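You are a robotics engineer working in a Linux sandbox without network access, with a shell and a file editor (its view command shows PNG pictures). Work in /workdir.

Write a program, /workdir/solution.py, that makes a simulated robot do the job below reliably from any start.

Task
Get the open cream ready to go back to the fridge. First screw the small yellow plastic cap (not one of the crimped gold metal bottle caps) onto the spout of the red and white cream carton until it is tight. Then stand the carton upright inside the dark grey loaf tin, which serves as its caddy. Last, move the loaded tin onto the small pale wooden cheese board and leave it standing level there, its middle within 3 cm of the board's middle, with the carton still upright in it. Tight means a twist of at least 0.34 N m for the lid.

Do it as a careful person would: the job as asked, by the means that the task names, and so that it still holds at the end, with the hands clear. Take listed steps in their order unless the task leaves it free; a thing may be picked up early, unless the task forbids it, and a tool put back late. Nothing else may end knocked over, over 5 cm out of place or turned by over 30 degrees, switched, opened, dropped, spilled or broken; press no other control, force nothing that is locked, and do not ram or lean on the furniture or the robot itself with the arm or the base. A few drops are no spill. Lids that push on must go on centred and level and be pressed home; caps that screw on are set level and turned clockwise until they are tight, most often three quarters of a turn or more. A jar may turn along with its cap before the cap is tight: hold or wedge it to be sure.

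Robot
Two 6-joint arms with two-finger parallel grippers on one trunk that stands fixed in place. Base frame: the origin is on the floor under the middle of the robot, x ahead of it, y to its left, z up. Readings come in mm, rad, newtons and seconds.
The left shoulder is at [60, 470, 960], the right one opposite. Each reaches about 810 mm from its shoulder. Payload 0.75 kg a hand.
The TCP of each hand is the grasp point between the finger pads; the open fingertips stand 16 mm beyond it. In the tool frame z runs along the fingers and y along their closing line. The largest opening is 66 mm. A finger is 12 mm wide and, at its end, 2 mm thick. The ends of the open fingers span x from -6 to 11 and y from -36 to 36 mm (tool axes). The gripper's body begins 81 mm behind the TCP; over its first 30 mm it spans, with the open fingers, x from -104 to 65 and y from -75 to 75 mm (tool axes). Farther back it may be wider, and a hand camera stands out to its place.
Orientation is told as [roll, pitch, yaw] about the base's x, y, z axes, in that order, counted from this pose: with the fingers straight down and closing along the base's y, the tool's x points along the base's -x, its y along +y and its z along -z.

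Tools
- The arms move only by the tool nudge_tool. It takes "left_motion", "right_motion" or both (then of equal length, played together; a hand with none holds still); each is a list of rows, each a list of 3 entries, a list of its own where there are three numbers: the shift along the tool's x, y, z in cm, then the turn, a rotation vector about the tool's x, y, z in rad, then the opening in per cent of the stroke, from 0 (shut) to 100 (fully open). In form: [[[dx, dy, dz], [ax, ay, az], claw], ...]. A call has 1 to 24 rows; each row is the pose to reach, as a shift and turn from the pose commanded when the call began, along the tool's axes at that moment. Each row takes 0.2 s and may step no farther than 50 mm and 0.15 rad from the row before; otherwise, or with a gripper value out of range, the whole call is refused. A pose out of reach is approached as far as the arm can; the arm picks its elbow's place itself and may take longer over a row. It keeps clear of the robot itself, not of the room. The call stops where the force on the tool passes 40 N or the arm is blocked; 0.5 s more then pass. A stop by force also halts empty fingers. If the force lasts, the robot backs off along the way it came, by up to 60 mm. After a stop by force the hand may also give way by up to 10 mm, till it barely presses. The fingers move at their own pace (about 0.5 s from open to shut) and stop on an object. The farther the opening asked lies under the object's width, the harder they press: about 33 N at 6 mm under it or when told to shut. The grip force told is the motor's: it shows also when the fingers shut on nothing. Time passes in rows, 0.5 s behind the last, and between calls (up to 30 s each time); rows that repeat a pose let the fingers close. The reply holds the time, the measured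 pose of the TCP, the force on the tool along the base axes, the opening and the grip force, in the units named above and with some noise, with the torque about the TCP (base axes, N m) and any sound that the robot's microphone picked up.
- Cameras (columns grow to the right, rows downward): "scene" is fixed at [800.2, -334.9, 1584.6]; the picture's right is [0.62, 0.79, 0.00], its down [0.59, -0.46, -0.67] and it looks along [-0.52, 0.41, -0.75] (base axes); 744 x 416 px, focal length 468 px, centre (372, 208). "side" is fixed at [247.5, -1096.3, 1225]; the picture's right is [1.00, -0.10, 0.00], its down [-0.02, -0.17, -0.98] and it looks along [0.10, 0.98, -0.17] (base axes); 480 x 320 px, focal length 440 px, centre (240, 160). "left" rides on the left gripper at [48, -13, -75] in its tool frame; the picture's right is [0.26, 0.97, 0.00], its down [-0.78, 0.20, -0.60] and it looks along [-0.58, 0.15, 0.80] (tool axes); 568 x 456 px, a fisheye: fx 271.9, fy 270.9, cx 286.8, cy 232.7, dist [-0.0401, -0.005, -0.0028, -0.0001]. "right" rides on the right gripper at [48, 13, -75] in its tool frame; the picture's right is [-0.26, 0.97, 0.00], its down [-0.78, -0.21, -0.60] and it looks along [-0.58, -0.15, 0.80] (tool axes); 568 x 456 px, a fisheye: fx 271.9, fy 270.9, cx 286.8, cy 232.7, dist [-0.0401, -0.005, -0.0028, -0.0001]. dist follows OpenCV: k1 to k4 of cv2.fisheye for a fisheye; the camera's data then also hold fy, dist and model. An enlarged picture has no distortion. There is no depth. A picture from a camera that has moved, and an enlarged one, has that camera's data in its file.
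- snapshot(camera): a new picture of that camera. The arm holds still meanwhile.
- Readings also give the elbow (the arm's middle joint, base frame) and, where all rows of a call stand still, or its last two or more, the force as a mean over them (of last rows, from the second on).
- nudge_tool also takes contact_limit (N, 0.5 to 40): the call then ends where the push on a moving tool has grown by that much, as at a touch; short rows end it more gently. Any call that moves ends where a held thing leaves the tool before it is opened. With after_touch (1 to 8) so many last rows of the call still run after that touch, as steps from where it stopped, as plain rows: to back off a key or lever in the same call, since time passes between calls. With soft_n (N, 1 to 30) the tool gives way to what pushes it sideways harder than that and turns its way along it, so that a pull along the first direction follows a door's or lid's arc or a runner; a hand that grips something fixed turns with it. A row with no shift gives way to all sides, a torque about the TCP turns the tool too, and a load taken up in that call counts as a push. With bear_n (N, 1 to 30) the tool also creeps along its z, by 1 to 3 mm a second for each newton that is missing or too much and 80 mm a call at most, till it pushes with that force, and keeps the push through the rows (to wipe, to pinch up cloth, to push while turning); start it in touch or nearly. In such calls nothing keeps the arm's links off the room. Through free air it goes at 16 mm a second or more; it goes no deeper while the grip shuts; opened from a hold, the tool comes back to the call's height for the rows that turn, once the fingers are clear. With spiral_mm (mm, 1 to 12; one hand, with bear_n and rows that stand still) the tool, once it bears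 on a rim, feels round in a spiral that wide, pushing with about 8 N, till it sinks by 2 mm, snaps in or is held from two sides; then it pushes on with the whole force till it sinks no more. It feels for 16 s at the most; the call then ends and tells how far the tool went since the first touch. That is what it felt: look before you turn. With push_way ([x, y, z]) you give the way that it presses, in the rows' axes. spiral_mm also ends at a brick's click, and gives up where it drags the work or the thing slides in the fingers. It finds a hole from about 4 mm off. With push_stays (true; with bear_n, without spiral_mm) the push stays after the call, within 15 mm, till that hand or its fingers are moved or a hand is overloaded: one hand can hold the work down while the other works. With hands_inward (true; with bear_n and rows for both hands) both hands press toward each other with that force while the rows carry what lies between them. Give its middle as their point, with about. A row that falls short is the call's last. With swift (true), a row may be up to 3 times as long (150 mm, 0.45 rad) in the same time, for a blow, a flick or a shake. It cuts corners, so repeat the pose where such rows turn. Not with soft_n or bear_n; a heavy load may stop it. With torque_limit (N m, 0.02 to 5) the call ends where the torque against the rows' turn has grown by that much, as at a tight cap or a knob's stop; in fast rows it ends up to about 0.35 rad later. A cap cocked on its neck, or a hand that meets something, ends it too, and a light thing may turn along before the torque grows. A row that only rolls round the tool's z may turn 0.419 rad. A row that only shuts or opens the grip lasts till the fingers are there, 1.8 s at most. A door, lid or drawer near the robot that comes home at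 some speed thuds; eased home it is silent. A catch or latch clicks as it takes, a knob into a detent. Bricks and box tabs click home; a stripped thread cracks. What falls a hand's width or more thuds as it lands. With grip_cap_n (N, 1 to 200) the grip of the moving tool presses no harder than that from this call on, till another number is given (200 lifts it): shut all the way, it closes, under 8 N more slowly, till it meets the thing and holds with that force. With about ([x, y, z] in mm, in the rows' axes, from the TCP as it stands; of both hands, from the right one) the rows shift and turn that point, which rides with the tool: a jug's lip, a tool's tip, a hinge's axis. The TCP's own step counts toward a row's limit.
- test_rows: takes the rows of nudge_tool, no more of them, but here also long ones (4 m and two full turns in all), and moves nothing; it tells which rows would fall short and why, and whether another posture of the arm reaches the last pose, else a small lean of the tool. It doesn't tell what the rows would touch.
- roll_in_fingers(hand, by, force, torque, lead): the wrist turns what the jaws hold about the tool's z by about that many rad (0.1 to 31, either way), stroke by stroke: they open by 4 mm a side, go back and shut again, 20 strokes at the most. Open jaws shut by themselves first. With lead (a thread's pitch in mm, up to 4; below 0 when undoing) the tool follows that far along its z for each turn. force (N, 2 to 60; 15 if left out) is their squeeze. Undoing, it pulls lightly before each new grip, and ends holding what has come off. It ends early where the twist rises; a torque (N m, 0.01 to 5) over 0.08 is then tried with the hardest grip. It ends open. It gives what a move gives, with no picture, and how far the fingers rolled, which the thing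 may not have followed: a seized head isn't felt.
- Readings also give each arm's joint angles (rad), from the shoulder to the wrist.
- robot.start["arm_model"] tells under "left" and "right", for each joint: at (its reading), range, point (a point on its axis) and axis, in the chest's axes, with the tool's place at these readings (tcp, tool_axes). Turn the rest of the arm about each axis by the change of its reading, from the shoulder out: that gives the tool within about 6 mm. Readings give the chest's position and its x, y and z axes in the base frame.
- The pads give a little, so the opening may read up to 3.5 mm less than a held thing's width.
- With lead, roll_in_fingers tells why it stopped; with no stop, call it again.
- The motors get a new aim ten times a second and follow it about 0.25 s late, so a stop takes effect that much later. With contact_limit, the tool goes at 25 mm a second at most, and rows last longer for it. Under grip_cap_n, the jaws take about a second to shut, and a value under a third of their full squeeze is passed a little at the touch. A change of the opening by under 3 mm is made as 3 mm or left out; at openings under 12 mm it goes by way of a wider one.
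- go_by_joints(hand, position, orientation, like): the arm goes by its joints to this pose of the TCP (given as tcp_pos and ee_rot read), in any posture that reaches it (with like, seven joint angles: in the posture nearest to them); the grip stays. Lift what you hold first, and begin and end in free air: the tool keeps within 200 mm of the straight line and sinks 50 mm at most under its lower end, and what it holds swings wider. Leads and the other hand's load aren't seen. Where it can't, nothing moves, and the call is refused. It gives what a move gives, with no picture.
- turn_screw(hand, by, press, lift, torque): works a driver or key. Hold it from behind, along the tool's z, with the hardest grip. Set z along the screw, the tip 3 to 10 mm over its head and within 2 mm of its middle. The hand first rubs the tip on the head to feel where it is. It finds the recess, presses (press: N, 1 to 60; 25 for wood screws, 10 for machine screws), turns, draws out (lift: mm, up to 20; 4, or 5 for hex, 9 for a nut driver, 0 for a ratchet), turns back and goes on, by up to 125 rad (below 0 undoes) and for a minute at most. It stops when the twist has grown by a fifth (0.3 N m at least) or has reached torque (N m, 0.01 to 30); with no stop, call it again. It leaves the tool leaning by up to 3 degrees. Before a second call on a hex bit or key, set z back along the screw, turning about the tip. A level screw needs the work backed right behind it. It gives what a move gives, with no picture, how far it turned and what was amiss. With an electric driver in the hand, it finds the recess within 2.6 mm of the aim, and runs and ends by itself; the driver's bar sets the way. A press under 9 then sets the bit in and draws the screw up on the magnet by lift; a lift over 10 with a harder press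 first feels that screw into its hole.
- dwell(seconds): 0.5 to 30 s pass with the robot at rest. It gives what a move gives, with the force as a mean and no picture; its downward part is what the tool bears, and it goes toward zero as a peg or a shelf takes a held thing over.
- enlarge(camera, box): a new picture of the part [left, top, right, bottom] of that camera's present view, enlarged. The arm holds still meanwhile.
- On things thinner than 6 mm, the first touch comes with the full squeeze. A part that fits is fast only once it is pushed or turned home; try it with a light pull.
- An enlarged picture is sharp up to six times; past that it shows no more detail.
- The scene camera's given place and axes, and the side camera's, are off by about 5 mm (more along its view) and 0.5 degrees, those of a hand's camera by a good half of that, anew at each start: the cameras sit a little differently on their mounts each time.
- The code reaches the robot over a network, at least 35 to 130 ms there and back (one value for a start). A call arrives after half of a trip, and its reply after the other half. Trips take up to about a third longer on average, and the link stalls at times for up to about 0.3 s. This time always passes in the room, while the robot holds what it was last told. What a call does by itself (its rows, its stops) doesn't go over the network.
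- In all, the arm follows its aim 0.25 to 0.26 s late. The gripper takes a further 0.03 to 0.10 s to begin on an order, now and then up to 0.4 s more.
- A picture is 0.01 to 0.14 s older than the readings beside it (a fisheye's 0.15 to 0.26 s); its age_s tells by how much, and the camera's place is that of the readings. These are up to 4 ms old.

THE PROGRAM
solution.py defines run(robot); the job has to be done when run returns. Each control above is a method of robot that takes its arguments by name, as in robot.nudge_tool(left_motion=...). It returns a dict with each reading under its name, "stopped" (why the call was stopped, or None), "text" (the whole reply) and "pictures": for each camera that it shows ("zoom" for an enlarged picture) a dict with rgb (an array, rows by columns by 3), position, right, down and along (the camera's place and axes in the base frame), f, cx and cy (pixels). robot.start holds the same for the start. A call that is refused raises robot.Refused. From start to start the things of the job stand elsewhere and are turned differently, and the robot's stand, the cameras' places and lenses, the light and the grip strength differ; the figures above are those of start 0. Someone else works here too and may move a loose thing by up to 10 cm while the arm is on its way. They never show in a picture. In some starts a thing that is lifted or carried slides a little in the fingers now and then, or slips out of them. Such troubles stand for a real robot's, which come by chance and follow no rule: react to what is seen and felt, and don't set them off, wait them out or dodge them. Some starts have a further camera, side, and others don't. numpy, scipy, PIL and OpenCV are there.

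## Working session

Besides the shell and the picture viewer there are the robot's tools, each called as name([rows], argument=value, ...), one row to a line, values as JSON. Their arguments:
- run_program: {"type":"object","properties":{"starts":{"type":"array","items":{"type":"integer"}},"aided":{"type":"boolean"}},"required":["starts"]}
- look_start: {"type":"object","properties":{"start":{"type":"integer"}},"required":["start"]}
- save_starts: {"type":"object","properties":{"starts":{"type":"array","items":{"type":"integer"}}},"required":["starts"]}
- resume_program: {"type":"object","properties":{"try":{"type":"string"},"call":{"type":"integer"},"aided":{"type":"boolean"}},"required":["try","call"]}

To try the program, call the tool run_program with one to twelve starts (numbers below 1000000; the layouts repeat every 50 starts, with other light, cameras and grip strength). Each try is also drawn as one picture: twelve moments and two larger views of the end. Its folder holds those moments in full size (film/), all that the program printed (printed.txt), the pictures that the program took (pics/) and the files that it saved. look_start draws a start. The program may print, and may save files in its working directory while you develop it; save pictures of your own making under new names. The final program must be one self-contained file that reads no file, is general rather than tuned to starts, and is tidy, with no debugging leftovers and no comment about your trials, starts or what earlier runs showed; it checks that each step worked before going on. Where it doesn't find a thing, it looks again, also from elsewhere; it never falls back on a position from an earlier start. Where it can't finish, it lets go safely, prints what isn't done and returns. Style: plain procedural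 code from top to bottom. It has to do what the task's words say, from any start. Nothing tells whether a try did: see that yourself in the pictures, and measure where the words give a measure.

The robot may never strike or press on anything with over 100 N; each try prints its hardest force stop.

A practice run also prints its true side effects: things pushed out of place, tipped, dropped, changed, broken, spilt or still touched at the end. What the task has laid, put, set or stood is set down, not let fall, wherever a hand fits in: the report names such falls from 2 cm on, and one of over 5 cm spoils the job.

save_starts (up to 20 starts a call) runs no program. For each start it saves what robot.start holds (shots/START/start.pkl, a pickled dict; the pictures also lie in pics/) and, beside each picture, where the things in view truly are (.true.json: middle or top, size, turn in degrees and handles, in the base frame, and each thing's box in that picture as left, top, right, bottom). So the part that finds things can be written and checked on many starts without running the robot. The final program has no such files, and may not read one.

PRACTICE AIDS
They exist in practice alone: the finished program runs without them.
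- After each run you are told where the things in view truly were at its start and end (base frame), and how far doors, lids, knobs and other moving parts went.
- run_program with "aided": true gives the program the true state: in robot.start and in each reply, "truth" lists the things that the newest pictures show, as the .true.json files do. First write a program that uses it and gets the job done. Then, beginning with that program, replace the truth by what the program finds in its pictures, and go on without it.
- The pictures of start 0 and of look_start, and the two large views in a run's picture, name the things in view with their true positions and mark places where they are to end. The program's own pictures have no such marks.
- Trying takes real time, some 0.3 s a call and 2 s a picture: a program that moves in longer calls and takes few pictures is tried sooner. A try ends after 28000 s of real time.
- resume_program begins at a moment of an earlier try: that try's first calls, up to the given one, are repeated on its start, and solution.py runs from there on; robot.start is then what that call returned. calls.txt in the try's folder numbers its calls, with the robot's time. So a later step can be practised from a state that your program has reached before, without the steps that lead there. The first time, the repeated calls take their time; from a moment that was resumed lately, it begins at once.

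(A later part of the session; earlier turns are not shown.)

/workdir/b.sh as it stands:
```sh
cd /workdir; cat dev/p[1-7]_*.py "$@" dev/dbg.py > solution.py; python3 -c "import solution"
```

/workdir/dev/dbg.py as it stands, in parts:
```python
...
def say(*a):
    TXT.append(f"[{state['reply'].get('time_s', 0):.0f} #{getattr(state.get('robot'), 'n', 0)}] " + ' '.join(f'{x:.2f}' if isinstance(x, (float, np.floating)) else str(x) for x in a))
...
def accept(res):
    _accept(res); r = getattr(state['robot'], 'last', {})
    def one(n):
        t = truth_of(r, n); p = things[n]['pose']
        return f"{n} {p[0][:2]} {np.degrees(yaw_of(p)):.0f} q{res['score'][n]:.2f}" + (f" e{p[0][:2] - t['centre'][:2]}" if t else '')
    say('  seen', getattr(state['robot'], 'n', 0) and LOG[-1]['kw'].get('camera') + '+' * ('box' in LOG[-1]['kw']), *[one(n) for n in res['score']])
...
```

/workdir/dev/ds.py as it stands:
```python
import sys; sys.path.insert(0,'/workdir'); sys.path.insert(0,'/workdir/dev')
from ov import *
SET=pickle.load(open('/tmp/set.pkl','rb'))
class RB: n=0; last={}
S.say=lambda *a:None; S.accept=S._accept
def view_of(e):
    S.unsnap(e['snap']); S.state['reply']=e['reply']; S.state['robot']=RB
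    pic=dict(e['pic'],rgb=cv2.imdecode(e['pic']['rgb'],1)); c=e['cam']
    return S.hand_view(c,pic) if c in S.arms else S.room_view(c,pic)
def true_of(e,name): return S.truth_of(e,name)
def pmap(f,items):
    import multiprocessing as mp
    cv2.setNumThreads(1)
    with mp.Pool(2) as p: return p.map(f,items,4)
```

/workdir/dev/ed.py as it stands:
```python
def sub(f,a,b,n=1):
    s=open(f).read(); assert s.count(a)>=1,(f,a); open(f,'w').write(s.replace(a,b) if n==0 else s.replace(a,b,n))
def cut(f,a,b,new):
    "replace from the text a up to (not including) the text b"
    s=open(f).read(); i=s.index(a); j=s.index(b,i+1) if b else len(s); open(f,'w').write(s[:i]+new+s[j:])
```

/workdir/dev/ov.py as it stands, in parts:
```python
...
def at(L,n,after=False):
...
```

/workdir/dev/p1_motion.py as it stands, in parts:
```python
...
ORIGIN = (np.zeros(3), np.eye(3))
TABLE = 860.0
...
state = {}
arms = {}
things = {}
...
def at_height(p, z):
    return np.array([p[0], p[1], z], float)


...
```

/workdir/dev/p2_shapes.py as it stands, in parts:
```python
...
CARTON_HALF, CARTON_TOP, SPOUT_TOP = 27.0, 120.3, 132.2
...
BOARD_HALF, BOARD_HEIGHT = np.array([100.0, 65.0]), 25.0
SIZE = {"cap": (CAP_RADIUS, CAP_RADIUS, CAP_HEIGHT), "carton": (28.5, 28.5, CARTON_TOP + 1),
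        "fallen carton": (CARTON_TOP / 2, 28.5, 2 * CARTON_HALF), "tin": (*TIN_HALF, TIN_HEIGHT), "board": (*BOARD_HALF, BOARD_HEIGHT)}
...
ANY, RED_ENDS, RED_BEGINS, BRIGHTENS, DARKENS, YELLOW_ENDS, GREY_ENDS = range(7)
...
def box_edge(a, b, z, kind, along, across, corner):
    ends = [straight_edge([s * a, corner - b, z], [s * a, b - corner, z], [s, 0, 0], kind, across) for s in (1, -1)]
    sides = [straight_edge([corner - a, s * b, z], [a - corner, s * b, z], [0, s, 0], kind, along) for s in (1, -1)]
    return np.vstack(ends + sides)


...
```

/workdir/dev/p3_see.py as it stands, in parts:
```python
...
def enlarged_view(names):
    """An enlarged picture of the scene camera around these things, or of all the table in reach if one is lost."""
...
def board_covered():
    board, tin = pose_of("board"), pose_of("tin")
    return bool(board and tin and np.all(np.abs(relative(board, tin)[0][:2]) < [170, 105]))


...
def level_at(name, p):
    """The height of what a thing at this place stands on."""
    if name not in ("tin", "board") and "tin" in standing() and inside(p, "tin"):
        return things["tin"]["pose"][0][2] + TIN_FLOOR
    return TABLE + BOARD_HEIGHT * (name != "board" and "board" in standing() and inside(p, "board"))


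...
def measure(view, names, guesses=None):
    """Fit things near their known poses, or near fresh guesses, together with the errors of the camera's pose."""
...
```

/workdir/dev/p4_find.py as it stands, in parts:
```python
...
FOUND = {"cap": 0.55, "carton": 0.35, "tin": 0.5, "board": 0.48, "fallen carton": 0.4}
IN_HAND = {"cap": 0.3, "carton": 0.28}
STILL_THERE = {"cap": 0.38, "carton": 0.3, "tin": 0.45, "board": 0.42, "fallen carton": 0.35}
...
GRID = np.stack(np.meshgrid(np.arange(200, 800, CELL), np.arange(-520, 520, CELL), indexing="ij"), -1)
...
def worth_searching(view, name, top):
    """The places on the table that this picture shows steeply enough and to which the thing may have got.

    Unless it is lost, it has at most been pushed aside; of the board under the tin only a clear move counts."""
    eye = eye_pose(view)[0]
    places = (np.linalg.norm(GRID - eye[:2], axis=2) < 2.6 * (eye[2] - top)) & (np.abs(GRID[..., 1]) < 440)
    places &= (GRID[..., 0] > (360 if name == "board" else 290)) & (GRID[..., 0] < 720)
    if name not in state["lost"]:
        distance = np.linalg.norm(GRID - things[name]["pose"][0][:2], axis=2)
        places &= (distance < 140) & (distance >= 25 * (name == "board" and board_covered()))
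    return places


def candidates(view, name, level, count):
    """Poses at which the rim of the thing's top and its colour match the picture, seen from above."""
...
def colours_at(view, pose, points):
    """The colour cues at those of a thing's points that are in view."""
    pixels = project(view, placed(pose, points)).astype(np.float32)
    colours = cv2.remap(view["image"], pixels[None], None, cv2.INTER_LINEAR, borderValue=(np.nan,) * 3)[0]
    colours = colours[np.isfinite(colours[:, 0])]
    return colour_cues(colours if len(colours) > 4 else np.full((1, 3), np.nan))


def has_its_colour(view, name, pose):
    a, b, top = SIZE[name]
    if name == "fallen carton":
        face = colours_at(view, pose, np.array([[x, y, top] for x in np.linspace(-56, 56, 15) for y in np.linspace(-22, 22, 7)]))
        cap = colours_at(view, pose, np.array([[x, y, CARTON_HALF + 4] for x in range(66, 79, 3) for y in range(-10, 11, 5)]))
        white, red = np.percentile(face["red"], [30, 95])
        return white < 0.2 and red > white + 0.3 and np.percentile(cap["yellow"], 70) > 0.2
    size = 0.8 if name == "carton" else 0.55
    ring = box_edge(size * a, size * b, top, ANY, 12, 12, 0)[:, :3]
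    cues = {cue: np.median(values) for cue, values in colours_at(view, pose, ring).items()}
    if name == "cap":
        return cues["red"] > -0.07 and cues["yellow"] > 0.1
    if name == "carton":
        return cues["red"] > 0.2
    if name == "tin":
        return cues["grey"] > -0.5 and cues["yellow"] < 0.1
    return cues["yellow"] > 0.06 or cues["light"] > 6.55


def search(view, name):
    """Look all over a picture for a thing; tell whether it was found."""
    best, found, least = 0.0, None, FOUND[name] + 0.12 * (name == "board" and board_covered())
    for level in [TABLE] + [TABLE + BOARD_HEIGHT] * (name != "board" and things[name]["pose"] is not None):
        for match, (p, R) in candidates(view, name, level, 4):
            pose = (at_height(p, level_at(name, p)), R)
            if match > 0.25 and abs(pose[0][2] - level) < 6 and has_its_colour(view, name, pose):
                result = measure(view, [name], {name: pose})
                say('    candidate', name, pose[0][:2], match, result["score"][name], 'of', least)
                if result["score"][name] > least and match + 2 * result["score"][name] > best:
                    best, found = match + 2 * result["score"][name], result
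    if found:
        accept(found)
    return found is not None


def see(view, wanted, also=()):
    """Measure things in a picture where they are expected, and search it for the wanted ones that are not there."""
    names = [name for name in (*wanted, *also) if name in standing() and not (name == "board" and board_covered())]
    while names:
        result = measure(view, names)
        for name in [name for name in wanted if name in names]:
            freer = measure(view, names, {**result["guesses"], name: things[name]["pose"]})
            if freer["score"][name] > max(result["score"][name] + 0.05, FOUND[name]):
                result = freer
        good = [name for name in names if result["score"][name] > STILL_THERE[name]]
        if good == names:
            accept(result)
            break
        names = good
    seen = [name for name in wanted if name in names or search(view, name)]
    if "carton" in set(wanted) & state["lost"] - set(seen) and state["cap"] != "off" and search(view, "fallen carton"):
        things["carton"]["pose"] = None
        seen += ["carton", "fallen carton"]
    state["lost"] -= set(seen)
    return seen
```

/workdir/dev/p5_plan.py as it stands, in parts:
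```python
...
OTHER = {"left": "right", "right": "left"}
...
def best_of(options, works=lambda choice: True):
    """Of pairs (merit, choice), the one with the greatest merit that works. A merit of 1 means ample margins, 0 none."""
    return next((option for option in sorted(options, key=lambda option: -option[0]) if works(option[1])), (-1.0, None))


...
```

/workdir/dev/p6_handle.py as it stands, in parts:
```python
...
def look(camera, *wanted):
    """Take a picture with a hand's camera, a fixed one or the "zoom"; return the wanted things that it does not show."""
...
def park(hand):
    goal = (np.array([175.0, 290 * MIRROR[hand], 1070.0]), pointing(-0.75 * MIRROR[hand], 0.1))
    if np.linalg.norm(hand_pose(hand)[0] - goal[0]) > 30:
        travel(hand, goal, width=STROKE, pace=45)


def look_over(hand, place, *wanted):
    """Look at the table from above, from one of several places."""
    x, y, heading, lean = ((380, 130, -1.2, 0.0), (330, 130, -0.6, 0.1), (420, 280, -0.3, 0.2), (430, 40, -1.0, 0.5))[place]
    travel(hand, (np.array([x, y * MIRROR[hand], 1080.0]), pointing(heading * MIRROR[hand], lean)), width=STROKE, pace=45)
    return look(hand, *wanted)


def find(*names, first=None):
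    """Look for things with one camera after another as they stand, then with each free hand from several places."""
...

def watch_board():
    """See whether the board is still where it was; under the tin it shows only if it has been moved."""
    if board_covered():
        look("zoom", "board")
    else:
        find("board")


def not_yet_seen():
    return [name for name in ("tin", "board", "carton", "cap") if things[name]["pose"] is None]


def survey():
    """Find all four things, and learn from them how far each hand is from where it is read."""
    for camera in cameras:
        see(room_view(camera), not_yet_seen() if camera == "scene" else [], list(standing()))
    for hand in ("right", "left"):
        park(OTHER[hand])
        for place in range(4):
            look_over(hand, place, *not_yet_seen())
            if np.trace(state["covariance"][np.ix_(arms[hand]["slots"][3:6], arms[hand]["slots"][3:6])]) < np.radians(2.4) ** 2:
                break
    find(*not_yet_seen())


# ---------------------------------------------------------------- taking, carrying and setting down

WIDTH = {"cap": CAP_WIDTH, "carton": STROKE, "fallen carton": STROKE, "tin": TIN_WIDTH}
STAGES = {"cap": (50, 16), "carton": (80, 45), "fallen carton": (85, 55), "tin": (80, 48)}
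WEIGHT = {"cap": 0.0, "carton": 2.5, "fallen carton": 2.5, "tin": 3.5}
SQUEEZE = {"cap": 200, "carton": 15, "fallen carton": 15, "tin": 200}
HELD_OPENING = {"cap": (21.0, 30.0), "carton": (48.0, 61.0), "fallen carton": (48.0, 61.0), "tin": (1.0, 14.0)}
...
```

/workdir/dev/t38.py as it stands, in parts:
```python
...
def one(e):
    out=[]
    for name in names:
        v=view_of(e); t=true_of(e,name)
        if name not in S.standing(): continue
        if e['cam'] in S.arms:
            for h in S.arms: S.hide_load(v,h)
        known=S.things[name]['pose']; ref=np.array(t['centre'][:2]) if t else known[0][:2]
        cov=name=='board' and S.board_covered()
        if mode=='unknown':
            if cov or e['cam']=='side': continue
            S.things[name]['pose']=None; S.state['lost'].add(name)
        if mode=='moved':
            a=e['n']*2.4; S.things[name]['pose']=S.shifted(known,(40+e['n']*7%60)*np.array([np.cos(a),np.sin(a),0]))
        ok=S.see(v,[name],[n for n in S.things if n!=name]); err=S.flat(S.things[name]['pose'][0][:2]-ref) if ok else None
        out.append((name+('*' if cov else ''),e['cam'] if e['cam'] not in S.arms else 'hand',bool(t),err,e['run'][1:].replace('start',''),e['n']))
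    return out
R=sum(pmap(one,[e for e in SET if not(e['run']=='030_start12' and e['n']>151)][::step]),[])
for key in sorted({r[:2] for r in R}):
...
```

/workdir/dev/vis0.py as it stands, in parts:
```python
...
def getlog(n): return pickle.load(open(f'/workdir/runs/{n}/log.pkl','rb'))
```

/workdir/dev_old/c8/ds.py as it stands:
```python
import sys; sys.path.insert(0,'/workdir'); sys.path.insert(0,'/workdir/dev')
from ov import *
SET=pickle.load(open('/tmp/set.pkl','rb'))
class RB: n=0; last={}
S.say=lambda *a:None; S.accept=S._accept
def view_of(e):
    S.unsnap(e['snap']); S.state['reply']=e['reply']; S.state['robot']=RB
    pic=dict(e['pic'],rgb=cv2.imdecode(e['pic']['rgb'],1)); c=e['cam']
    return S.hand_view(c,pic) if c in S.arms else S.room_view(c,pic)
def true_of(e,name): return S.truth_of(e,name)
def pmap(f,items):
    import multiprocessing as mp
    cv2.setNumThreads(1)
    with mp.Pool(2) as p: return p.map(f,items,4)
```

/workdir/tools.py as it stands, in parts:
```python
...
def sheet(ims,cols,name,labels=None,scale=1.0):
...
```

```bash
cd /workdir/dev; cat ed.py; python3 - <<'EOF'
from ed import *
f='p4_find.py'
sub(f,'''IN_HAND = {''','''RIM_MATCH = {"cap": 0.25, "carton": 0.25, "tin": 0.3, "board": 0.36, "fallen carton": 0.25}
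IN_HAND = {''')
cut(f,'def has_its_colour','def see(','''def has_its_colour(view, name, pose):
    """Tell whether a thing at this pose has the right colour, by itself and beside the table's wood."""
    a, b, top = SIZE[name]
    if name == "fallen carton":
        face = colours_at(view, pose, np.array([[x, y, top] for x in np.linspace(-56, 56, 15) for y in np.linspace(-22, 22, 7)]))
        cap = colours_at(view, pose, np.array([[x, y, CARTON_HALF + 4] for x in range(66, 79, 3) for y in range(-10, 11, 5)]))
        white, red = np.percentile(face["red"], [30, 95])
        return white < 0.2 and red > white + 0.3 and np.percentile(cap["yellow"], 70) > 0.2
    size = 0.8 if name == "carton" else 0.55
    ring = colours_at(view, pose, box_edge(size * a, size * b, top, ANY, 12, 12, 0)[:, :3])
    wood = colours_at(view, ORIGIN, np.array([[x, y, TABLE] for x in range(360, 700, 20) for y in range(-400, 400, 20)]))
    own = {cue: np.median(ring[cue]) for cue in ring}
    more = {cue: own[cue] - np.median(wood[cue]) for cue in ring}
    return {"cap": own["red"] > -0.07 and own["yellow"] > 0.1,
            "carton": more["red"] > 0.3,
            "tin": own["grey"] > -0.5 and own["yellow"] < 0.1 and more["light"] < -0.1,
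            "board": more["light"] > 0.07 and more["red"] < -0.02}[name]


def search(view, name, rival=0.0):
    """Look all over a picture for a thing; tell whether it was found, and with a clearly better score than a rival's."""
    options = []
    for level in [TABLE] + [TABLE + BOARD_HEIGHT] * (name != "board" and things[name]["pose"] is not None):
        for match, (p, R) in candidates(view, name, level, 4):
            pose = (at_height(p, level_at(name, p)), R)
            if match > RIM_MATCH[name] and abs(pose[0][2] - level) < 6 and has_its_colour(view, name, pose):
                result = measure(view, [name], {name: pose})
                say('    candidate', name, pose[0][:2], match, result["score"][name], 'against', rival)
                if result["score"][name] > FOUND[name]:
                    options.append((match + 2 * result["score"][name], result))
    found = best_of(options)[1]
    if found is None or found["score"][name] < rival + 0.06:
        return False
    accept(found)
    return True


''')
sub(f,'''    """Measure things in a picture where they are expected, and search it for the wanted ones that are not there."""''',
'''    """Measure things in a picture where they are expected, and search it for the wanted ones that are not there.

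    A fixed camera sees things whole, so its picture is searched in any case: that mends a wrong first sighting."""''')
sub(f,'''    seen = [name for name in wanted if name in names or search(view, name)]
''','''    seen = []
    for name in wanted:
        if name in names and "hand" not in view:
            search(view, name, result["score"][name])
        if name in names or search(view, name):
            seen.append(name)
''')
sub(f,'''    Unless it is lost, it has at most been pushed aside; of the board under the tin only a clear move counts."""''','''    Unless it is lost, it has at most been pushed aside."""''')
sub(f,'''        distance = np.linalg.norm(GRID - things[name]["pose"][0][:2], axis=2)
        places &= (distance < 140) & (distance >= 25 * (name == "board" and board_covered()))
''','''        places &= np.linalg.norm(GRID - things[name]["pose"][0][:2], axis=2) < 140
''')
f='p6_handle.py'
cut(f,'def watch_board','# ---------------------------------------------------------------- taking','''def watch_board():
    """See whether the board is still where it was; under the tin it is searched for only if its edges have gone."""
    if board_covered():
        view = enlarged_view(["board"])
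        say('covered board', measure(view, ["board"])["score"]["board"])
        if measure(view, ["board"])["score"]["board"] < 0.3:
            search(view, "board", FOUND["board"] + 0.06)
    else:
        find("board", first="zoom")


def survey():
    """Find all four things in two pictures at least, and learn from them how far each hand is from where it is read."""
    names = ["tin", "board", "carton", "cap"]
    look("scene", *names)
    state["lost"] |= set(names)
    for hand in arms:
        park(hand)
    names = look("zoom", *names)
    if "side" in cameras:
        look("side")
    for hand in ("right", "left"):
        park(OTHER[hand])
        for place in range(4):
            names = look_over(hand, place, *names)
            if np.trace(state["covariance"][np.ix_(arms[hand]["slots"][3:6], arms[hand]["slots"][3:6])]) < np.radians(2.4) ** 2:
                break
    find(*names)


''')
EOF
grep -n "def best_of" -A4 p5_plan.py; grep -n "not_yet_seen" p*.py; cd ..; sh b.sh; python3 -c "import solution"
```

```text
def sub(f,a,b,n=1):
    s=open(f).read(); assert s.count(a)>=1,(f,a); open(f,'w').write(s.replace(a,b) if n==0 else s.replace(a,b,n))
def cut(f,a,b,new):
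    "replace from the text a up to (not including) the text b"
    s=open(f).read(); i=s.index(a); j=s.index(b,i+1) if b else len(s); open(f,'w').write(s[:i]+new+s[j:])
144:def best_of(options, works=lambda choice: True):
145-    """Of pairs (merit, choice), the one with the greatest merit that works. A merit of 1 means ample margins, 0 none."""
146-    return next((option for option in sorted(options, key=lambda option: -option[0]) if works(option[1])), (-1.0, None))
147-
148-
```

```bash
cd /workdir/dev; sed -i "s/for e in SET if not(e\['run'\]=='030_start12' and e\['n'\]>151)\]/for e in SET if not(e['run']=='030_start12' and e['n']>151) and not(e['run']=='036_start112' or e['run']=='036_start111' and e['n']>86) and (mode!='track' or e['cam']=='scene')]/; s/        cov=name=='board' and S.board_covered()/        cov=name=='board' and S.board_covered()\n        if cov: continue/" t38.py; time python3 t38.py track 2 2>&1 | grep -v "Warn\|ret = \|return _methods"
```

```text
('board', 'scene') n 166 in view 166 found 160 wrong [] 0
('cap', 'scene') n 19 in view 19 found 18 wrong [] 0
('carton', 'scene') n 114 in view 114 found 109 wrong [] 0
('tin', 'scene') n 126 in view 126 found 120 wrong [] 0
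real	3m56.879s
user	7m43.409s
sys	0m2.805s
```

run_program(starts=[111,112,115,168,306,310,269,209,362,252,318,205], aided=true)

```text
start 111: the program ran to its end; ended at 180 s after 106 calls; force stops 0; side effects: none; picture: runs/041_start111/film.png
truly, at the start (base frame, mm): light cream carton middle [336.0, 63.0, 926.0], turned 123.0 degrees; loaf tin top [356.0, -189.0, 864.0], turned 90.0 degrees; loaf tin middle [356.0, -189.0, 895.0], turned 90.0 degrees; cheese board middle [525.0, -78.0, 872.0], turned 90.0 degrees; lid middle [420.0, 182.0, 865.0], turned 90.0 degrees; endive leaf middle [665.0, -218.0, 865.0], turned -166.0 degrees; butter dish middle [650.0, 42.0, 872.0], turned 90.0 degrees; endive leaf middle [670.0, -96.0, 865.0], turned 148.0 degrees
truly, at the end (base frame, mm): light cream carton middle [517.0, -24.0, 955.0], turned 92.0 degrees; loaf tin top [525.0, -76.0, 889.0], turned 91.0 degrees; loaf tin middle [525.0, -76.0, 920.0], turned 91.0 degrees; cheese board middle [525.0, -78.0, 872.0], turned 90.0 degrees; lid middle [517.0, -24.0, 1020.0], turned -55.0 degrees
done

start 112: the program ran to its end; ended at 270 s after 174 calls; force stops 0; side effects: none; picture: runs/041_start112/film.png
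truly, at the start (base frame, mm): light cream carton middle [393.0, 64.0, 926.0], turned -143.0 degrees; loaf tin top [347.0, -123.0, 864.0], turned 90.0 degrees; loaf tin middle [347.0, -123.0, 895.0], turned 90.0 degrees; cheese board middle [525.0, -10.0, 872.0], turned 90.0 degrees; lid middle [420.0, 250.0, 865.0], turned 90.0 degrees; butter dish middle [650.0, 110.0, 872.0], turned 90.0 degrees
truly, at the end (base frame, mm): light cream carton middle [517.0, 53.0, 955.0], turned 167.0 degrees; loaf tin top [528.0, -8.0, 889.0], turned 92.0 degrees; loaf tin middle [528.0, -8.0, 920.0], turned 92.0 degrees; cheese board middle [525.0, -10.0, 872.0], turned 90.0 degrees; lid middle [517.0, 53.0, 1020.0], turned -64.0 degrees
trouble: the tin was not found
done

start 115: the program ran to its end; ended at 192 s after 120 calls; force stops 0; side effects: none; picture: runs/041_start115/film.png
truly, at the start (base frame, mm): light cream carton middle [392.0, 126.0, 926.0], turned 107.0 degrees; loaf tin top [360.0, -82.0, 864.0], turned 90.0 degrees; loaf tin middle [360.0, -82.0, 895.0], turned 90.0 degrees; cheese board middle [525.0, -39.0, 872.0], turned 90.0 degrees; lid middle [420.0, 221.0, 865.0], turned 90.0 degrees; butter dish middle [650.0, 81.0, 872.0], turned 90.0 degrees
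truly, at the end (base frame, mm): light cream carton middle [521.0, 15.0, 955.0], turned 92.0 degrees; loaf tin top [529.0, -41.0, 889.0], turned 93.0 degrees; loaf tin middle [529.0, -41.0, 920.0], turned 93.0 degrees; cheese board middle [525.0, -39.0, 872.0], turned 90.0 degrees
done

start 168: the program ran to its end; ended at 215 s after 122 calls; force stops 0; side effects: none; picture: runs/041_start168/film.png
truly, at the start (base frame, mm): light cream carton middle [503.0, 216.0, 926.0], turned -124.0 degrees; loaf tin top [359.0, -208.0, 864.0], turned 90.0 degrees; loaf tin middle [359.0, -208.0, 895.0], turned 90.0 degrees; cheese board middle [525.0, -91.0, 872.0], turned 90.0 degrees; kitchen scale tare button middle [615.0, 706.0, 879.0], slid to -0.0 (shut 0.0, open 2.0); lid middle [420.0, 169.0, 865.0], turned 90.0 degrees; kitchen scale middle [670.0, 620.0, 869.0], turned 180.0 degrees
truly, at the end (base frame, mm): light cream carton middle [519.0, -36.0, 955.0], turned -180.0 degrees; loaf tin top [525.0, -89.0, 889.0], turned 91.0 degrees; loaf tin middle [525.0, -89.0, 920.0], turned 91.0 degrees; cheese board middle [525.0, -91.0, 872.0], turned 90.0 degrees; lid middle [519.0, -36.0, 1020.0], turned 79.0 degrees
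truly, parts that move: kitchen scale tare button slides from 0 (shut) to 2 (open) mm: -0 at the start, -0 to -0 on the way, -0 at the end
done

start 306: the program ran to its end; ended at 301 s after 170 calls; force stops 0; side effects: none; picture: runs/041_start306/film.png
truly, at the start (base frame, mm): light cream carton middle [421.0, 172.0, 926.0], turned 167.0 degrees; loaf tin top [432.0, -30.0, 864.0], turned 90.0 degrees; loaf tin middle [432.0, -30.0, 895.0], turned 90.0 degrees; cheese board middle [575.0, -26.0, 872.0], turned 90.0 degrees; lid middle [470.0, 234.0, 865.0], turned 90.0 degrees
truly, at the end (base frame, mm): light cream carton middle [569.0, 36.0, 955.0], turned 70.0 degrees; loaf tin top [581.0, -25.0, 889.0], turned 93.0 degrees; loaf tin middle [581.0, -25.0, 920.0], turned 93.0 degrees; cheese board middle [575.0, -26.0, 872.0], turned 90.0 degrees
trouble: the spout is not where it was
done

start 310: the program ran to its end; ended at 472 s after 301 calls; force stops 0; side effects: none; picture: runs/041_start310/film.png
truly, at the start (base frame, mm): light cream carton middle [362.0, 175.0, 926.0], turned -85.0 degrees; loaf tin top [369.0, 3.0, 864.0], turned 90.0 degrees; loaf tin middle [369.0, 3.0, 895.0], turned 90.0 degrees; cheese board middle [525.0, -70.0, 872.0], turned 90.0 degrees; lid middle [420.0, 190.0, 865.0], turned 90.0 degrees; butter dish middle [650.0, 50.0, 872.0], turned 90.0 degrees
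truly, at the end (base frame, mm): light cream carton middle [362.0, 175.0, 926.0], turned -85.0 degrees; loaf tin top [401.0, -59.0, 864.0], turned 89.0 degrees; loaf tin middle [401.0, -59.0, 895.0], turned 89.0 degrees; cheese board middle [525.0, -70.0, 872.0], turned 90.0 degrees; lid middle [420.0, 190.0, 865.0], turned 90.0 degrees
trouble: the cap was not found
trouble: the cap was not found
trouble: the cap was not found
trouble: the cap was not found
trouble: the cap was not found
trouble: the cap was not found
trouble: the cap was not found
trouble: the cap was not found
trouble: the tin was not found
not done: the cap is not screwed on tight; the carton does not stand in the tin; the tin does not stand on the board

start 269: the program ran to its end; ended at 235 s after 133 calls; force stops 0; side effects: none; picture: runs/041_start269/film.png
truly, at the start (base frame, mm): light cream carton middle [544.0, 23.0, 926.0], turned -161.0 degrees; loaf tin top [396.0, -180.0, 864.0], turned 90.0 degrees; loaf tin middle [396.0, -180.0, 895.0], turned 90.0 degrees; cheese board middle [541.0, -140.0, 872.0], turned 90.0 degrees; lid middle [436.0, 120.0, 865.0], turned 90.0 degrees
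truly, at the end (base frame, mm): light cream carton middle [538.0, -81.0, 955.0], turned 90.0 degrees; loaf tin top [545.0, -135.0, 889.0], turned 90.0 degrees; loaf tin middle [545.0, -135.0, 920.0], turned 90.0 degrees; cheese board middle [541.0, -140.0, 872.0], turned 90.0 degrees; lid middle [538.0, -81.0, 1020.0], turned -14.0 degrees
done

start 209: the program ran to its end; ended at 247 s after 144 calls; force stops 0; side effects: none; picture: runs/041_start209/film.png
truly, at the start (base frame, mm): light cream carton middle [532.0, 307.0, 926.0], turned 124.0 degrees; loaf tin top [376.0, 116.0, 864.0], turned 90.0 degrees; loaf tin middle [376.0, 116.0, 895.0], turned 90.0 degrees; cheese board middle [525.0, 38.0, 872.0], turned 90.0 degrees; lid middle [420.0, 298.0, 865.0], turned 90.0 degrees; crown cap middle [615.0, -564.0, 863.0], turned 90.0 degrees; walnut middle [635.0, -395.0, 875.0], turned 90.0 degrees; butter dish middle [650.0, 158.0, 872.0], turned 90.0 degrees
truly, at the end (base frame, mm): light cream carton middle [517.0, 92.0, 955.0], turned 92.0 degrees; loaf tin top [528.0, 38.0, 889.0], turned 92.0 degrees; loaf tin middle [528.0, 38.0, 920.0], turned 92.0 degrees; cheese board middle [525.0, 38.0, 872.0], turned 90.0 degrees; lid middle [517.0, 92.0, 1020.0], turned -63.0 degrees
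done

start 362: the program ran to its end; ended at 210 s after 124 calls; force stops 0; side effects: none; picture: runs/041_start362/film.png
truly, at the start (base frame, mm): light cream carton middle [393.0, 64.0, 926.0], turned -143.0 degrees; loaf tin top [347.0, -123.0, 864.0], turned 90.0 degrees; loaf tin middle [347.0, -123.0, 895.0], turned 90.0 degrees; cheese board middle [525.0, -10.0, 872.0], turned 90.0 degrees; lid middle [420.0, 250.0, 865.0], turned 90.0 degrees
truly, at the end (base frame, mm): light cream carton middle [516.0, 54.0, 955.0], turned 167.0 degrees; loaf tin top [528.0, -9.0, 889.0], turned 93.0 degrees; loaf tin middle [528.0, -9.0, 920.0], turned 93.0 degrees; cheese board middle [525.0, -10.0, 872.0], turned 90.0 degrees; lid middle [516.0, 54.0, 1020.0], turned -69.0 degrees
done

start 252: the program ran to its end; ended at 200 s after 120 calls; force stops 0; side effects: none; picture: runs/041_start252/film.png
truly, at the start (base frame, mm): light cream carton middle [411.0, 125.0, 926.0], turned 130.0 degrees; loaf tin top [373.0, -174.0, 864.0], turned 90.0 degrees; loaf tin middle [373.0, -174.0, 895.0], turned 90.0 degrees; cheese board middle [525.0, -53.0, 872.0], turned 90.0 degrees; lid middle [420.0, 207.0, 865.0], turned 90.0 degrees; butter dish middle [650.0, 67.0, 872.0], turned 90.0 degrees
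truly, at the end (base frame, mm): light cream carton middle [520.0, 7.0, 955.0], turned 91.0 degrees; loaf tin top [528.0, -53.0, 889.0], turned 90.0 degrees; loaf tin middle [528.0, -53.0, 920.0], turned 90.0 degrees; cheese board middle [525.0, -53.0, 872.0], turned 90.0 degrees; lid middle [520.0, 7.0, 1020.0], turned -86.0 degrees
done

start 318: the program ran to its end; ended at 200 s after 119 calls; force stops 0; side effects: none; picture: runs/041_start318/film.png
truly, at the start (base frame, mm): light cream carton middle [503.0, 216.0, 926.0], turned -124.0 degrees; loaf tin top [359.0, -208.0, 864.0], turned 90.0 degrees; loaf tin middle [359.0, -208.0, 895.0], turned 90.0 degrees; cheese board middle [525.0, -91.0, 872.0], turned 90.0 degrees; lid middle [420.0, 169.0, 865.0], turned 90.0 degrees
truly, at the end (base frame, mm): light cream carton middle [513.0, -34.0, 955.0], turned -179.0 degrees; loaf tin middle [527.0, -89.0, 920.0], turned 92.0 degrees; cheese board middle [525.0, -91.0, 872.0], turned 90.0 degrees; lid middle [513.0, -34.0, 1020.0], turned -110.0 degrees
done

start 205: the program ran to its end; ended at 223 s after 126 calls; force stops 0; side effects: none; picture: runs/041_start205/film.png
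truly, at the start (base frame, mm): light cream carton middle [354.0, 127.0, 926.0], turned 84.0 degrees; loaf tin top [403.0, -257.0, 864.0], turned 90.0 degrees; loaf tin middle [403.0, -257.0, 895.0], turned 90.0 degrees; cheese board middle [554.0, -90.0, 872.0], turned 90.0 degrees; lid middle [449.0, 170.0, 865.0], turned 90.0 degrees
truly, at the end (base frame, mm): light cream carton middle [544.0, -19.0, 955.0], turned -3.0 degrees; loaf tin top [555.0, -83.0, 889.0], turned 92.0 degrees; loaf tin middle [555.0, -83.0, 920.0], turned 92.0 degrees; cheese board middle [554.0, -90.0, 872.0], turned 90.0 degrees
done
```

```bash
cd /workdir; python3 dev/sum.py 041 | cut -c1-600; grep -v "TRUE" runs/041_start310/trace.txt | head -70 | cut -c1-200
```

```text
041_start111 Fmax 16: #16 carton err [13. -6.]; #19 take carton; #27 take cap; (0.0,1.6 q0.47); (-0.4,-3.1 q0.51); (0.0,-4.9 q0.66); (1.1,-7.7 q0.71); #80 take tin
041_start112 Fmax 16: #35 TROUBLE the tin was not found; #64 take carton; #78 carton err [11.8 -3. ]; #80 carton err [ 9.8 -3.2]; #83 take carton; #91 take cap; (1.1,1.7 q0.41); (-1.1,-1.9 q0.34); (-1.0,-3.7 q0.35); (-1.2,-4.1 q0.64); (0.3,-6.8 q0.66); #148 take tin
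041_start115 Fmax 24: #15 take carton; #33 take carton; #41 take cap; (0.8,2.5 q0.63); (1.9,0.5 q0.65); (0.0,-4.2 q0.52); (-0.8,-4.5 q0.54); (0.5,-7.2 q0.69); #96 take tin
041_start168 Fmax 19: #15 take carton; #30 take carton; #38 take cap; (1.0,3.8 q0.3); (-1.4,-2.0 q0.44); (-0.7,-3.8 q0.43); (-0.7,-4.3 q0.71); (0.1,-6.7 q0.6); #96 take tin
041_start205 Fmax 24: #21 take carton; #36 take carton; #44 take cap; (0.6,6.2 q0.5); (-0.5,-4.0 q0.47); (-0.5,-3.7 q0.64); (0.3,-6.6 q0.63); #80 carton q0.28 d[-6,0,-1] r[0,-4,-1]; #98 take tin
041_start209 Fmax 15: #22 take tin; #36 take carton; #51 take carton; #59 take cap; (1.2,4.1 q0.54); (0.6,1.3 q0.49); (-0.3,0.6 q0.5); (-0.4,-4.2 q0.55); (-0.7,-4.8 q0.63); (0.8,-7.4 q0.74); #118 take tin
041_start252 Fmax 22: #15 take carton; #30 take carton; #38 take cap; (-0.6,1.9 q0.47); (-0.2,-1.5 q0.52); (-0.3,-3.5 q0.49); (-0.6,-4.9 q0.48); (0.5,-7.5 q0.74); #94 take tin
041_start269 Fmax 25: #16 take cap; #32 take carton; #35 carton q0.3 d[-9,1,4] r[0,-3,1]; #47 take carton; #55 take cap; (2.6,1.0 q0.44); (-0.2,-2.4 q0.5); (-1.1,-4.5 q0.62); (0.3,-7.2 q0.75); #109 take tin
041_start306 Fmax 23: #18 take tin; #32 take carton; #47 take carton; #55 take cap; #58 TROUBLE the spout is not where it was; #79 take carton; #88 take cap; (0.2,7.5 q0.46); (1.5,0.2 q0.57); (0.2,-3.8 q0.41); (-0.8,-4.2 q0.53); (0.8,-7.0 q0.63); #144 take tin
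041_start310 Fmax 0: #20 carton err [ 0.5 14.1]; #21 carton err [-0.3  9.1]; #21 board err [-138.1 -177.2]; #22 carton err [-0.2  9. ]; #34 board err [-139.5 -179.8]; #38 board err [-147.6 -177.9]; #42 carton err [-4.4  8.3]; #42 tin err [  6.1 -29.9]; #44 TROUBLE the cap was not found; #50 tin err [  6.3 -28.7]; #52 board err [-147.2 -177.9]; #69 tin err [  7.  -27.6]; #71 board err [-147.2 -178.2]; #75 tin err [  7.2 -27.5]; #77 TROUBLE the cap was not found; #81 board err [-141.5 -185.8]; #85 board err [-141.5 -185.9]; #97 tin err [  8.4 -28.8]; #103 tin err [  8.5 -28.8]; #105 TROUBLE the 
041_start318 Fmax 18: #15 take carton; #30 take carton; #38 take cap; (-0.2,6.9 q0.48); (0.1,1.0 q0.49); (-1.0,-3.5 q0.58); (-1.1,-4.3 q0.67); (0.5,-6.6 q0.62); #93 take tin
041_start362 Fmax 16: #15 take carton; #30 take carton; #38 take cap; (-1.6,1.3 q0.47); (0.7,0.3 q0.53); (-0.5,-2.0 q0.48); (-0.9,-3.9 q0.47); (-1.3,-4.1 q0.68); (0.4,-7.1 q0.56); #98 take tin
[0 #1]     candidate tin [330.   0.] 0.49 0.32 against 0.00
[0 #1]     candidate board [ 387.5 -257.5] 0.52 0.49 against 0.00
[0 #1]     candidate board [537.5 -67.5] 0.47 0.48 against 0.00
[0 #1]     candidate board [ 422.5 -222.5] 0.45 0.48 against 0.00
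[0 #1]     candidate board [520.  -67.5] 0.74 0.42 against 0.00
[0 #1]     candidate board [537.5 -75. ] 0.63 0.48 against 0.00
[0 #1]     candidate board [ 385.  -257.5] 0.52 0.49 against 0.00
[0 #1]   seen scene board [ 381.6 -256.6] 90 q0.49 e[-143.4 -186.6]
[0 #1]     candidate carton [360.  172.5] 0.65 0.55 against 0.00
[0 #1]     candidate carton [437.5 115. ] 0.37 0.29 against 0.00
[0 #1]   seen scene carton [359.2 172.9] 4 q0.55 e[-2.8 -2.1]
[0 #1]     candidate cap [415. 195.] 0.44 0.44 against 0.00
[0 #1]     candidate cap [500.   77.5] 0.39 0.23 against 0.00
[8 #4]   seen scene+ board [ 381.3 -258.6] 90 q0.42 e[-143.7 -188.6]
[8 #4]     candidate board [ 422.5 -225. ] 0.57 0.42 against 0.42
[8 #4]     candidate board [ 455. -260.] 0.56 0.39 against 0.42
[8 #4]     candidate board [ 387.5 -260. ] 0.53 0.43 against 0.42
[8 #4]     candidate board [537.5 -70. ] 0.51 0.34 against 0.42
[8 #4]     candidate board [522.5 -70. ] 0.81 0.24 against 0.42
[8 #4]     candidate board [537.5 -75. ] 0.69 0.35 against 0.42
[8 #4]     candidate board [ 387.5 -260. ] 0.52 0.43 against 0.42
[8 #4]     candidate board [ 425. -260.] 0.45 0.37 against 0.42
[8 #4]     candidate cap [ 667.5 -430. ] 0.44 0.28 against 0.00
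[8 #4]     candidate cap [ 657.5 -417.5] 0.36 0.30 against 0.00
[8 #4]     candidate cap [ 660.  -232.5] 0.36 0.23 against 0.00
[8 #4]     candidate cap [505.   12.5] 0.35 0.49 against 0.00
[16 #9]     candidate cap [ 480. -150.] 0.40 0.33 against 0.00
[20 #11]     candidate cap [ 470. -180.] 0.37 0.26 against 0.00
[20 #11]     candidate cap [ 647.5 -215. ] 0.35 0.24 against 0.00
[20 #11]     candidate cap [ 467.5 -105. ] 0.34 0.12 against 0.00
[20 #11]     candidate cap [ 467.5 -130. ] 0.33 0.26 against 0.00
[23 #13]   seen right carton [367.  214.2] 2 q0.38 e[ 5.  39.2]
[23 #13]     candidate tin [377.5  -2.5] 0.44 0.41 against 0.00
[29 #16]     candidate cap [ 542.5 -217.5] 0.44 0.40 against 0.00
[32 #18]     candidate cap [435. 120.] 0.53 0.30 against 0.00
[32 #18]     candidate cap [450. 120.] 0.46 0.22 against 0.00
[35 #20]   seen left carton [362.5 189.1] 3 q0.34 e[ 0.5 14.1]
[35 #20]     candidate cap [427.5 120. ] 0.51 0.10 against 0.00
[35 #21]   seen scene carton [361.7 184.1] 4 q0.55 e[-0.3  9.1] board [ 386.9 -247.2] 91 q0.50 e[-138.1 -177.2]
[35 #21]     candidate cap [ 672.5 -412.5] 0.46 0.40 against 0.00
[35 #22]   seen scene+ carton [361.8 184. ] 4 q0.57 e[-0.2  9. ]
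[35 #22]     candidate cap [ 675. -415.] 0.47 0.33 against 0.00
[35 #22]     candidate cap [417.5 205. ] 0.44 0.44 against 0.00
[35 #23]   seen left carton [360.7 182.1] 4 q0.39 e[-1.3  7.1]
[35 #23]     candidate cap [427.5 115. ] 0.45 0.18 against 0.00
[35 #24]     candidate cap [ 480.  -112.5] 0.43 0.28 against 0.00
[44 #28]     candidate cap [430. 130.] 0.54 0.27 against 0.00
[46 #30]   seen left carton [360.6 181.3] 4 q0.49 e[-1.4  6.3]
[46 #30]     candidate cap [460.  55.] 0.41 0.34 against 0.00
[50 #32]     candidate cap [ 462.5 -167.5] 0.46 0.10 against 0.00
[53 #34]   seen scene+ board [ 385.5 -249.8] 90 q0.43 e[-139.5 -179.8]
[53 #34]     candidate cap [ 672.5 -417.5] 0.47 0.40 against 0.00
[53 #34]     candidate cap [ 662.5 -405. ] 0.37 0.34 against 0.00
[53 #34]     candidate cap [530.   22.5] 0.36 0.24 against 0.00
[56 #36]     candidate cap [412.5 182.5] 0.42 0.29 against 0.00
[59 #38]   seen right board [ 377.4 -247.9] 90 q0.54 e[-147.6 -177.9]
[59 #38]     candidate tin [ 367.5 -110. ] 0.54 0.28 against 0.00
[59 #38]     candidate tin [367.5 -95. ] 0.52 0.33 against 0.00
[59 #38]     candidate tin [365. -80.] 0.49 0.44 against 0.00
[62 #40]     candidate cap [ 692.5 -160. ] 0.39 0.30 against 0.00
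[62 #40]     candidate cap [ 667.5 -212.5] 0.37 0.29 against 0.00
[62 #40]     candidate cap [ 475. -185.] 0.36 0.27 against 0.00
[62 #40]     candidate cap [ 592.5 -197.5] 0.34 0.07 against 0.00
[65 #42]   seen right carton [357.6 183.3] 4 q0.30 e[-4.4  8.3]
[65 #42]     candidate tin [377.5 -30. ] 0.41 0.55 against 0.00
[65 #42]   seen right tin [375.1 -26.9] 93 q0.55 e[  6.1 -29.9]
[69 #44]     candidate cap [ 662.5 -415. ] 0.49 0.39 against 0.00
[69 #44]     candidate cap [500.   22.5] 0.36 0.07 against 0.00
[69 #44]     candidate cap [ 655.  -222.5] 0.35 0.21 against 0.00
[69 #44]     candidate cap [ 652.5 -402.5] 0.35 0.32 against 0.00
```

```bash
cd /workdir; python3 - <<'EOF'
import sys; sys.path.insert(0,'dev')
from ov import *
L=getlog('041_start310'); ims=[];ns=[1,4,7,9,16,18,20,28,36]
ns=[n for n in ns if L[n]['name'] in('snapshot','enlarge')]
for n in ns:
    v=at(L,n,True); im=v['rgb']; ims.append(cv2.resize(im,(500,int(500*im.shape[0]/im.shape[1])),interpolation=cv2.INTER_AREA))
sheet(ims,3,'a.jpg',ns)
EOF
```

```text
(no output)
```

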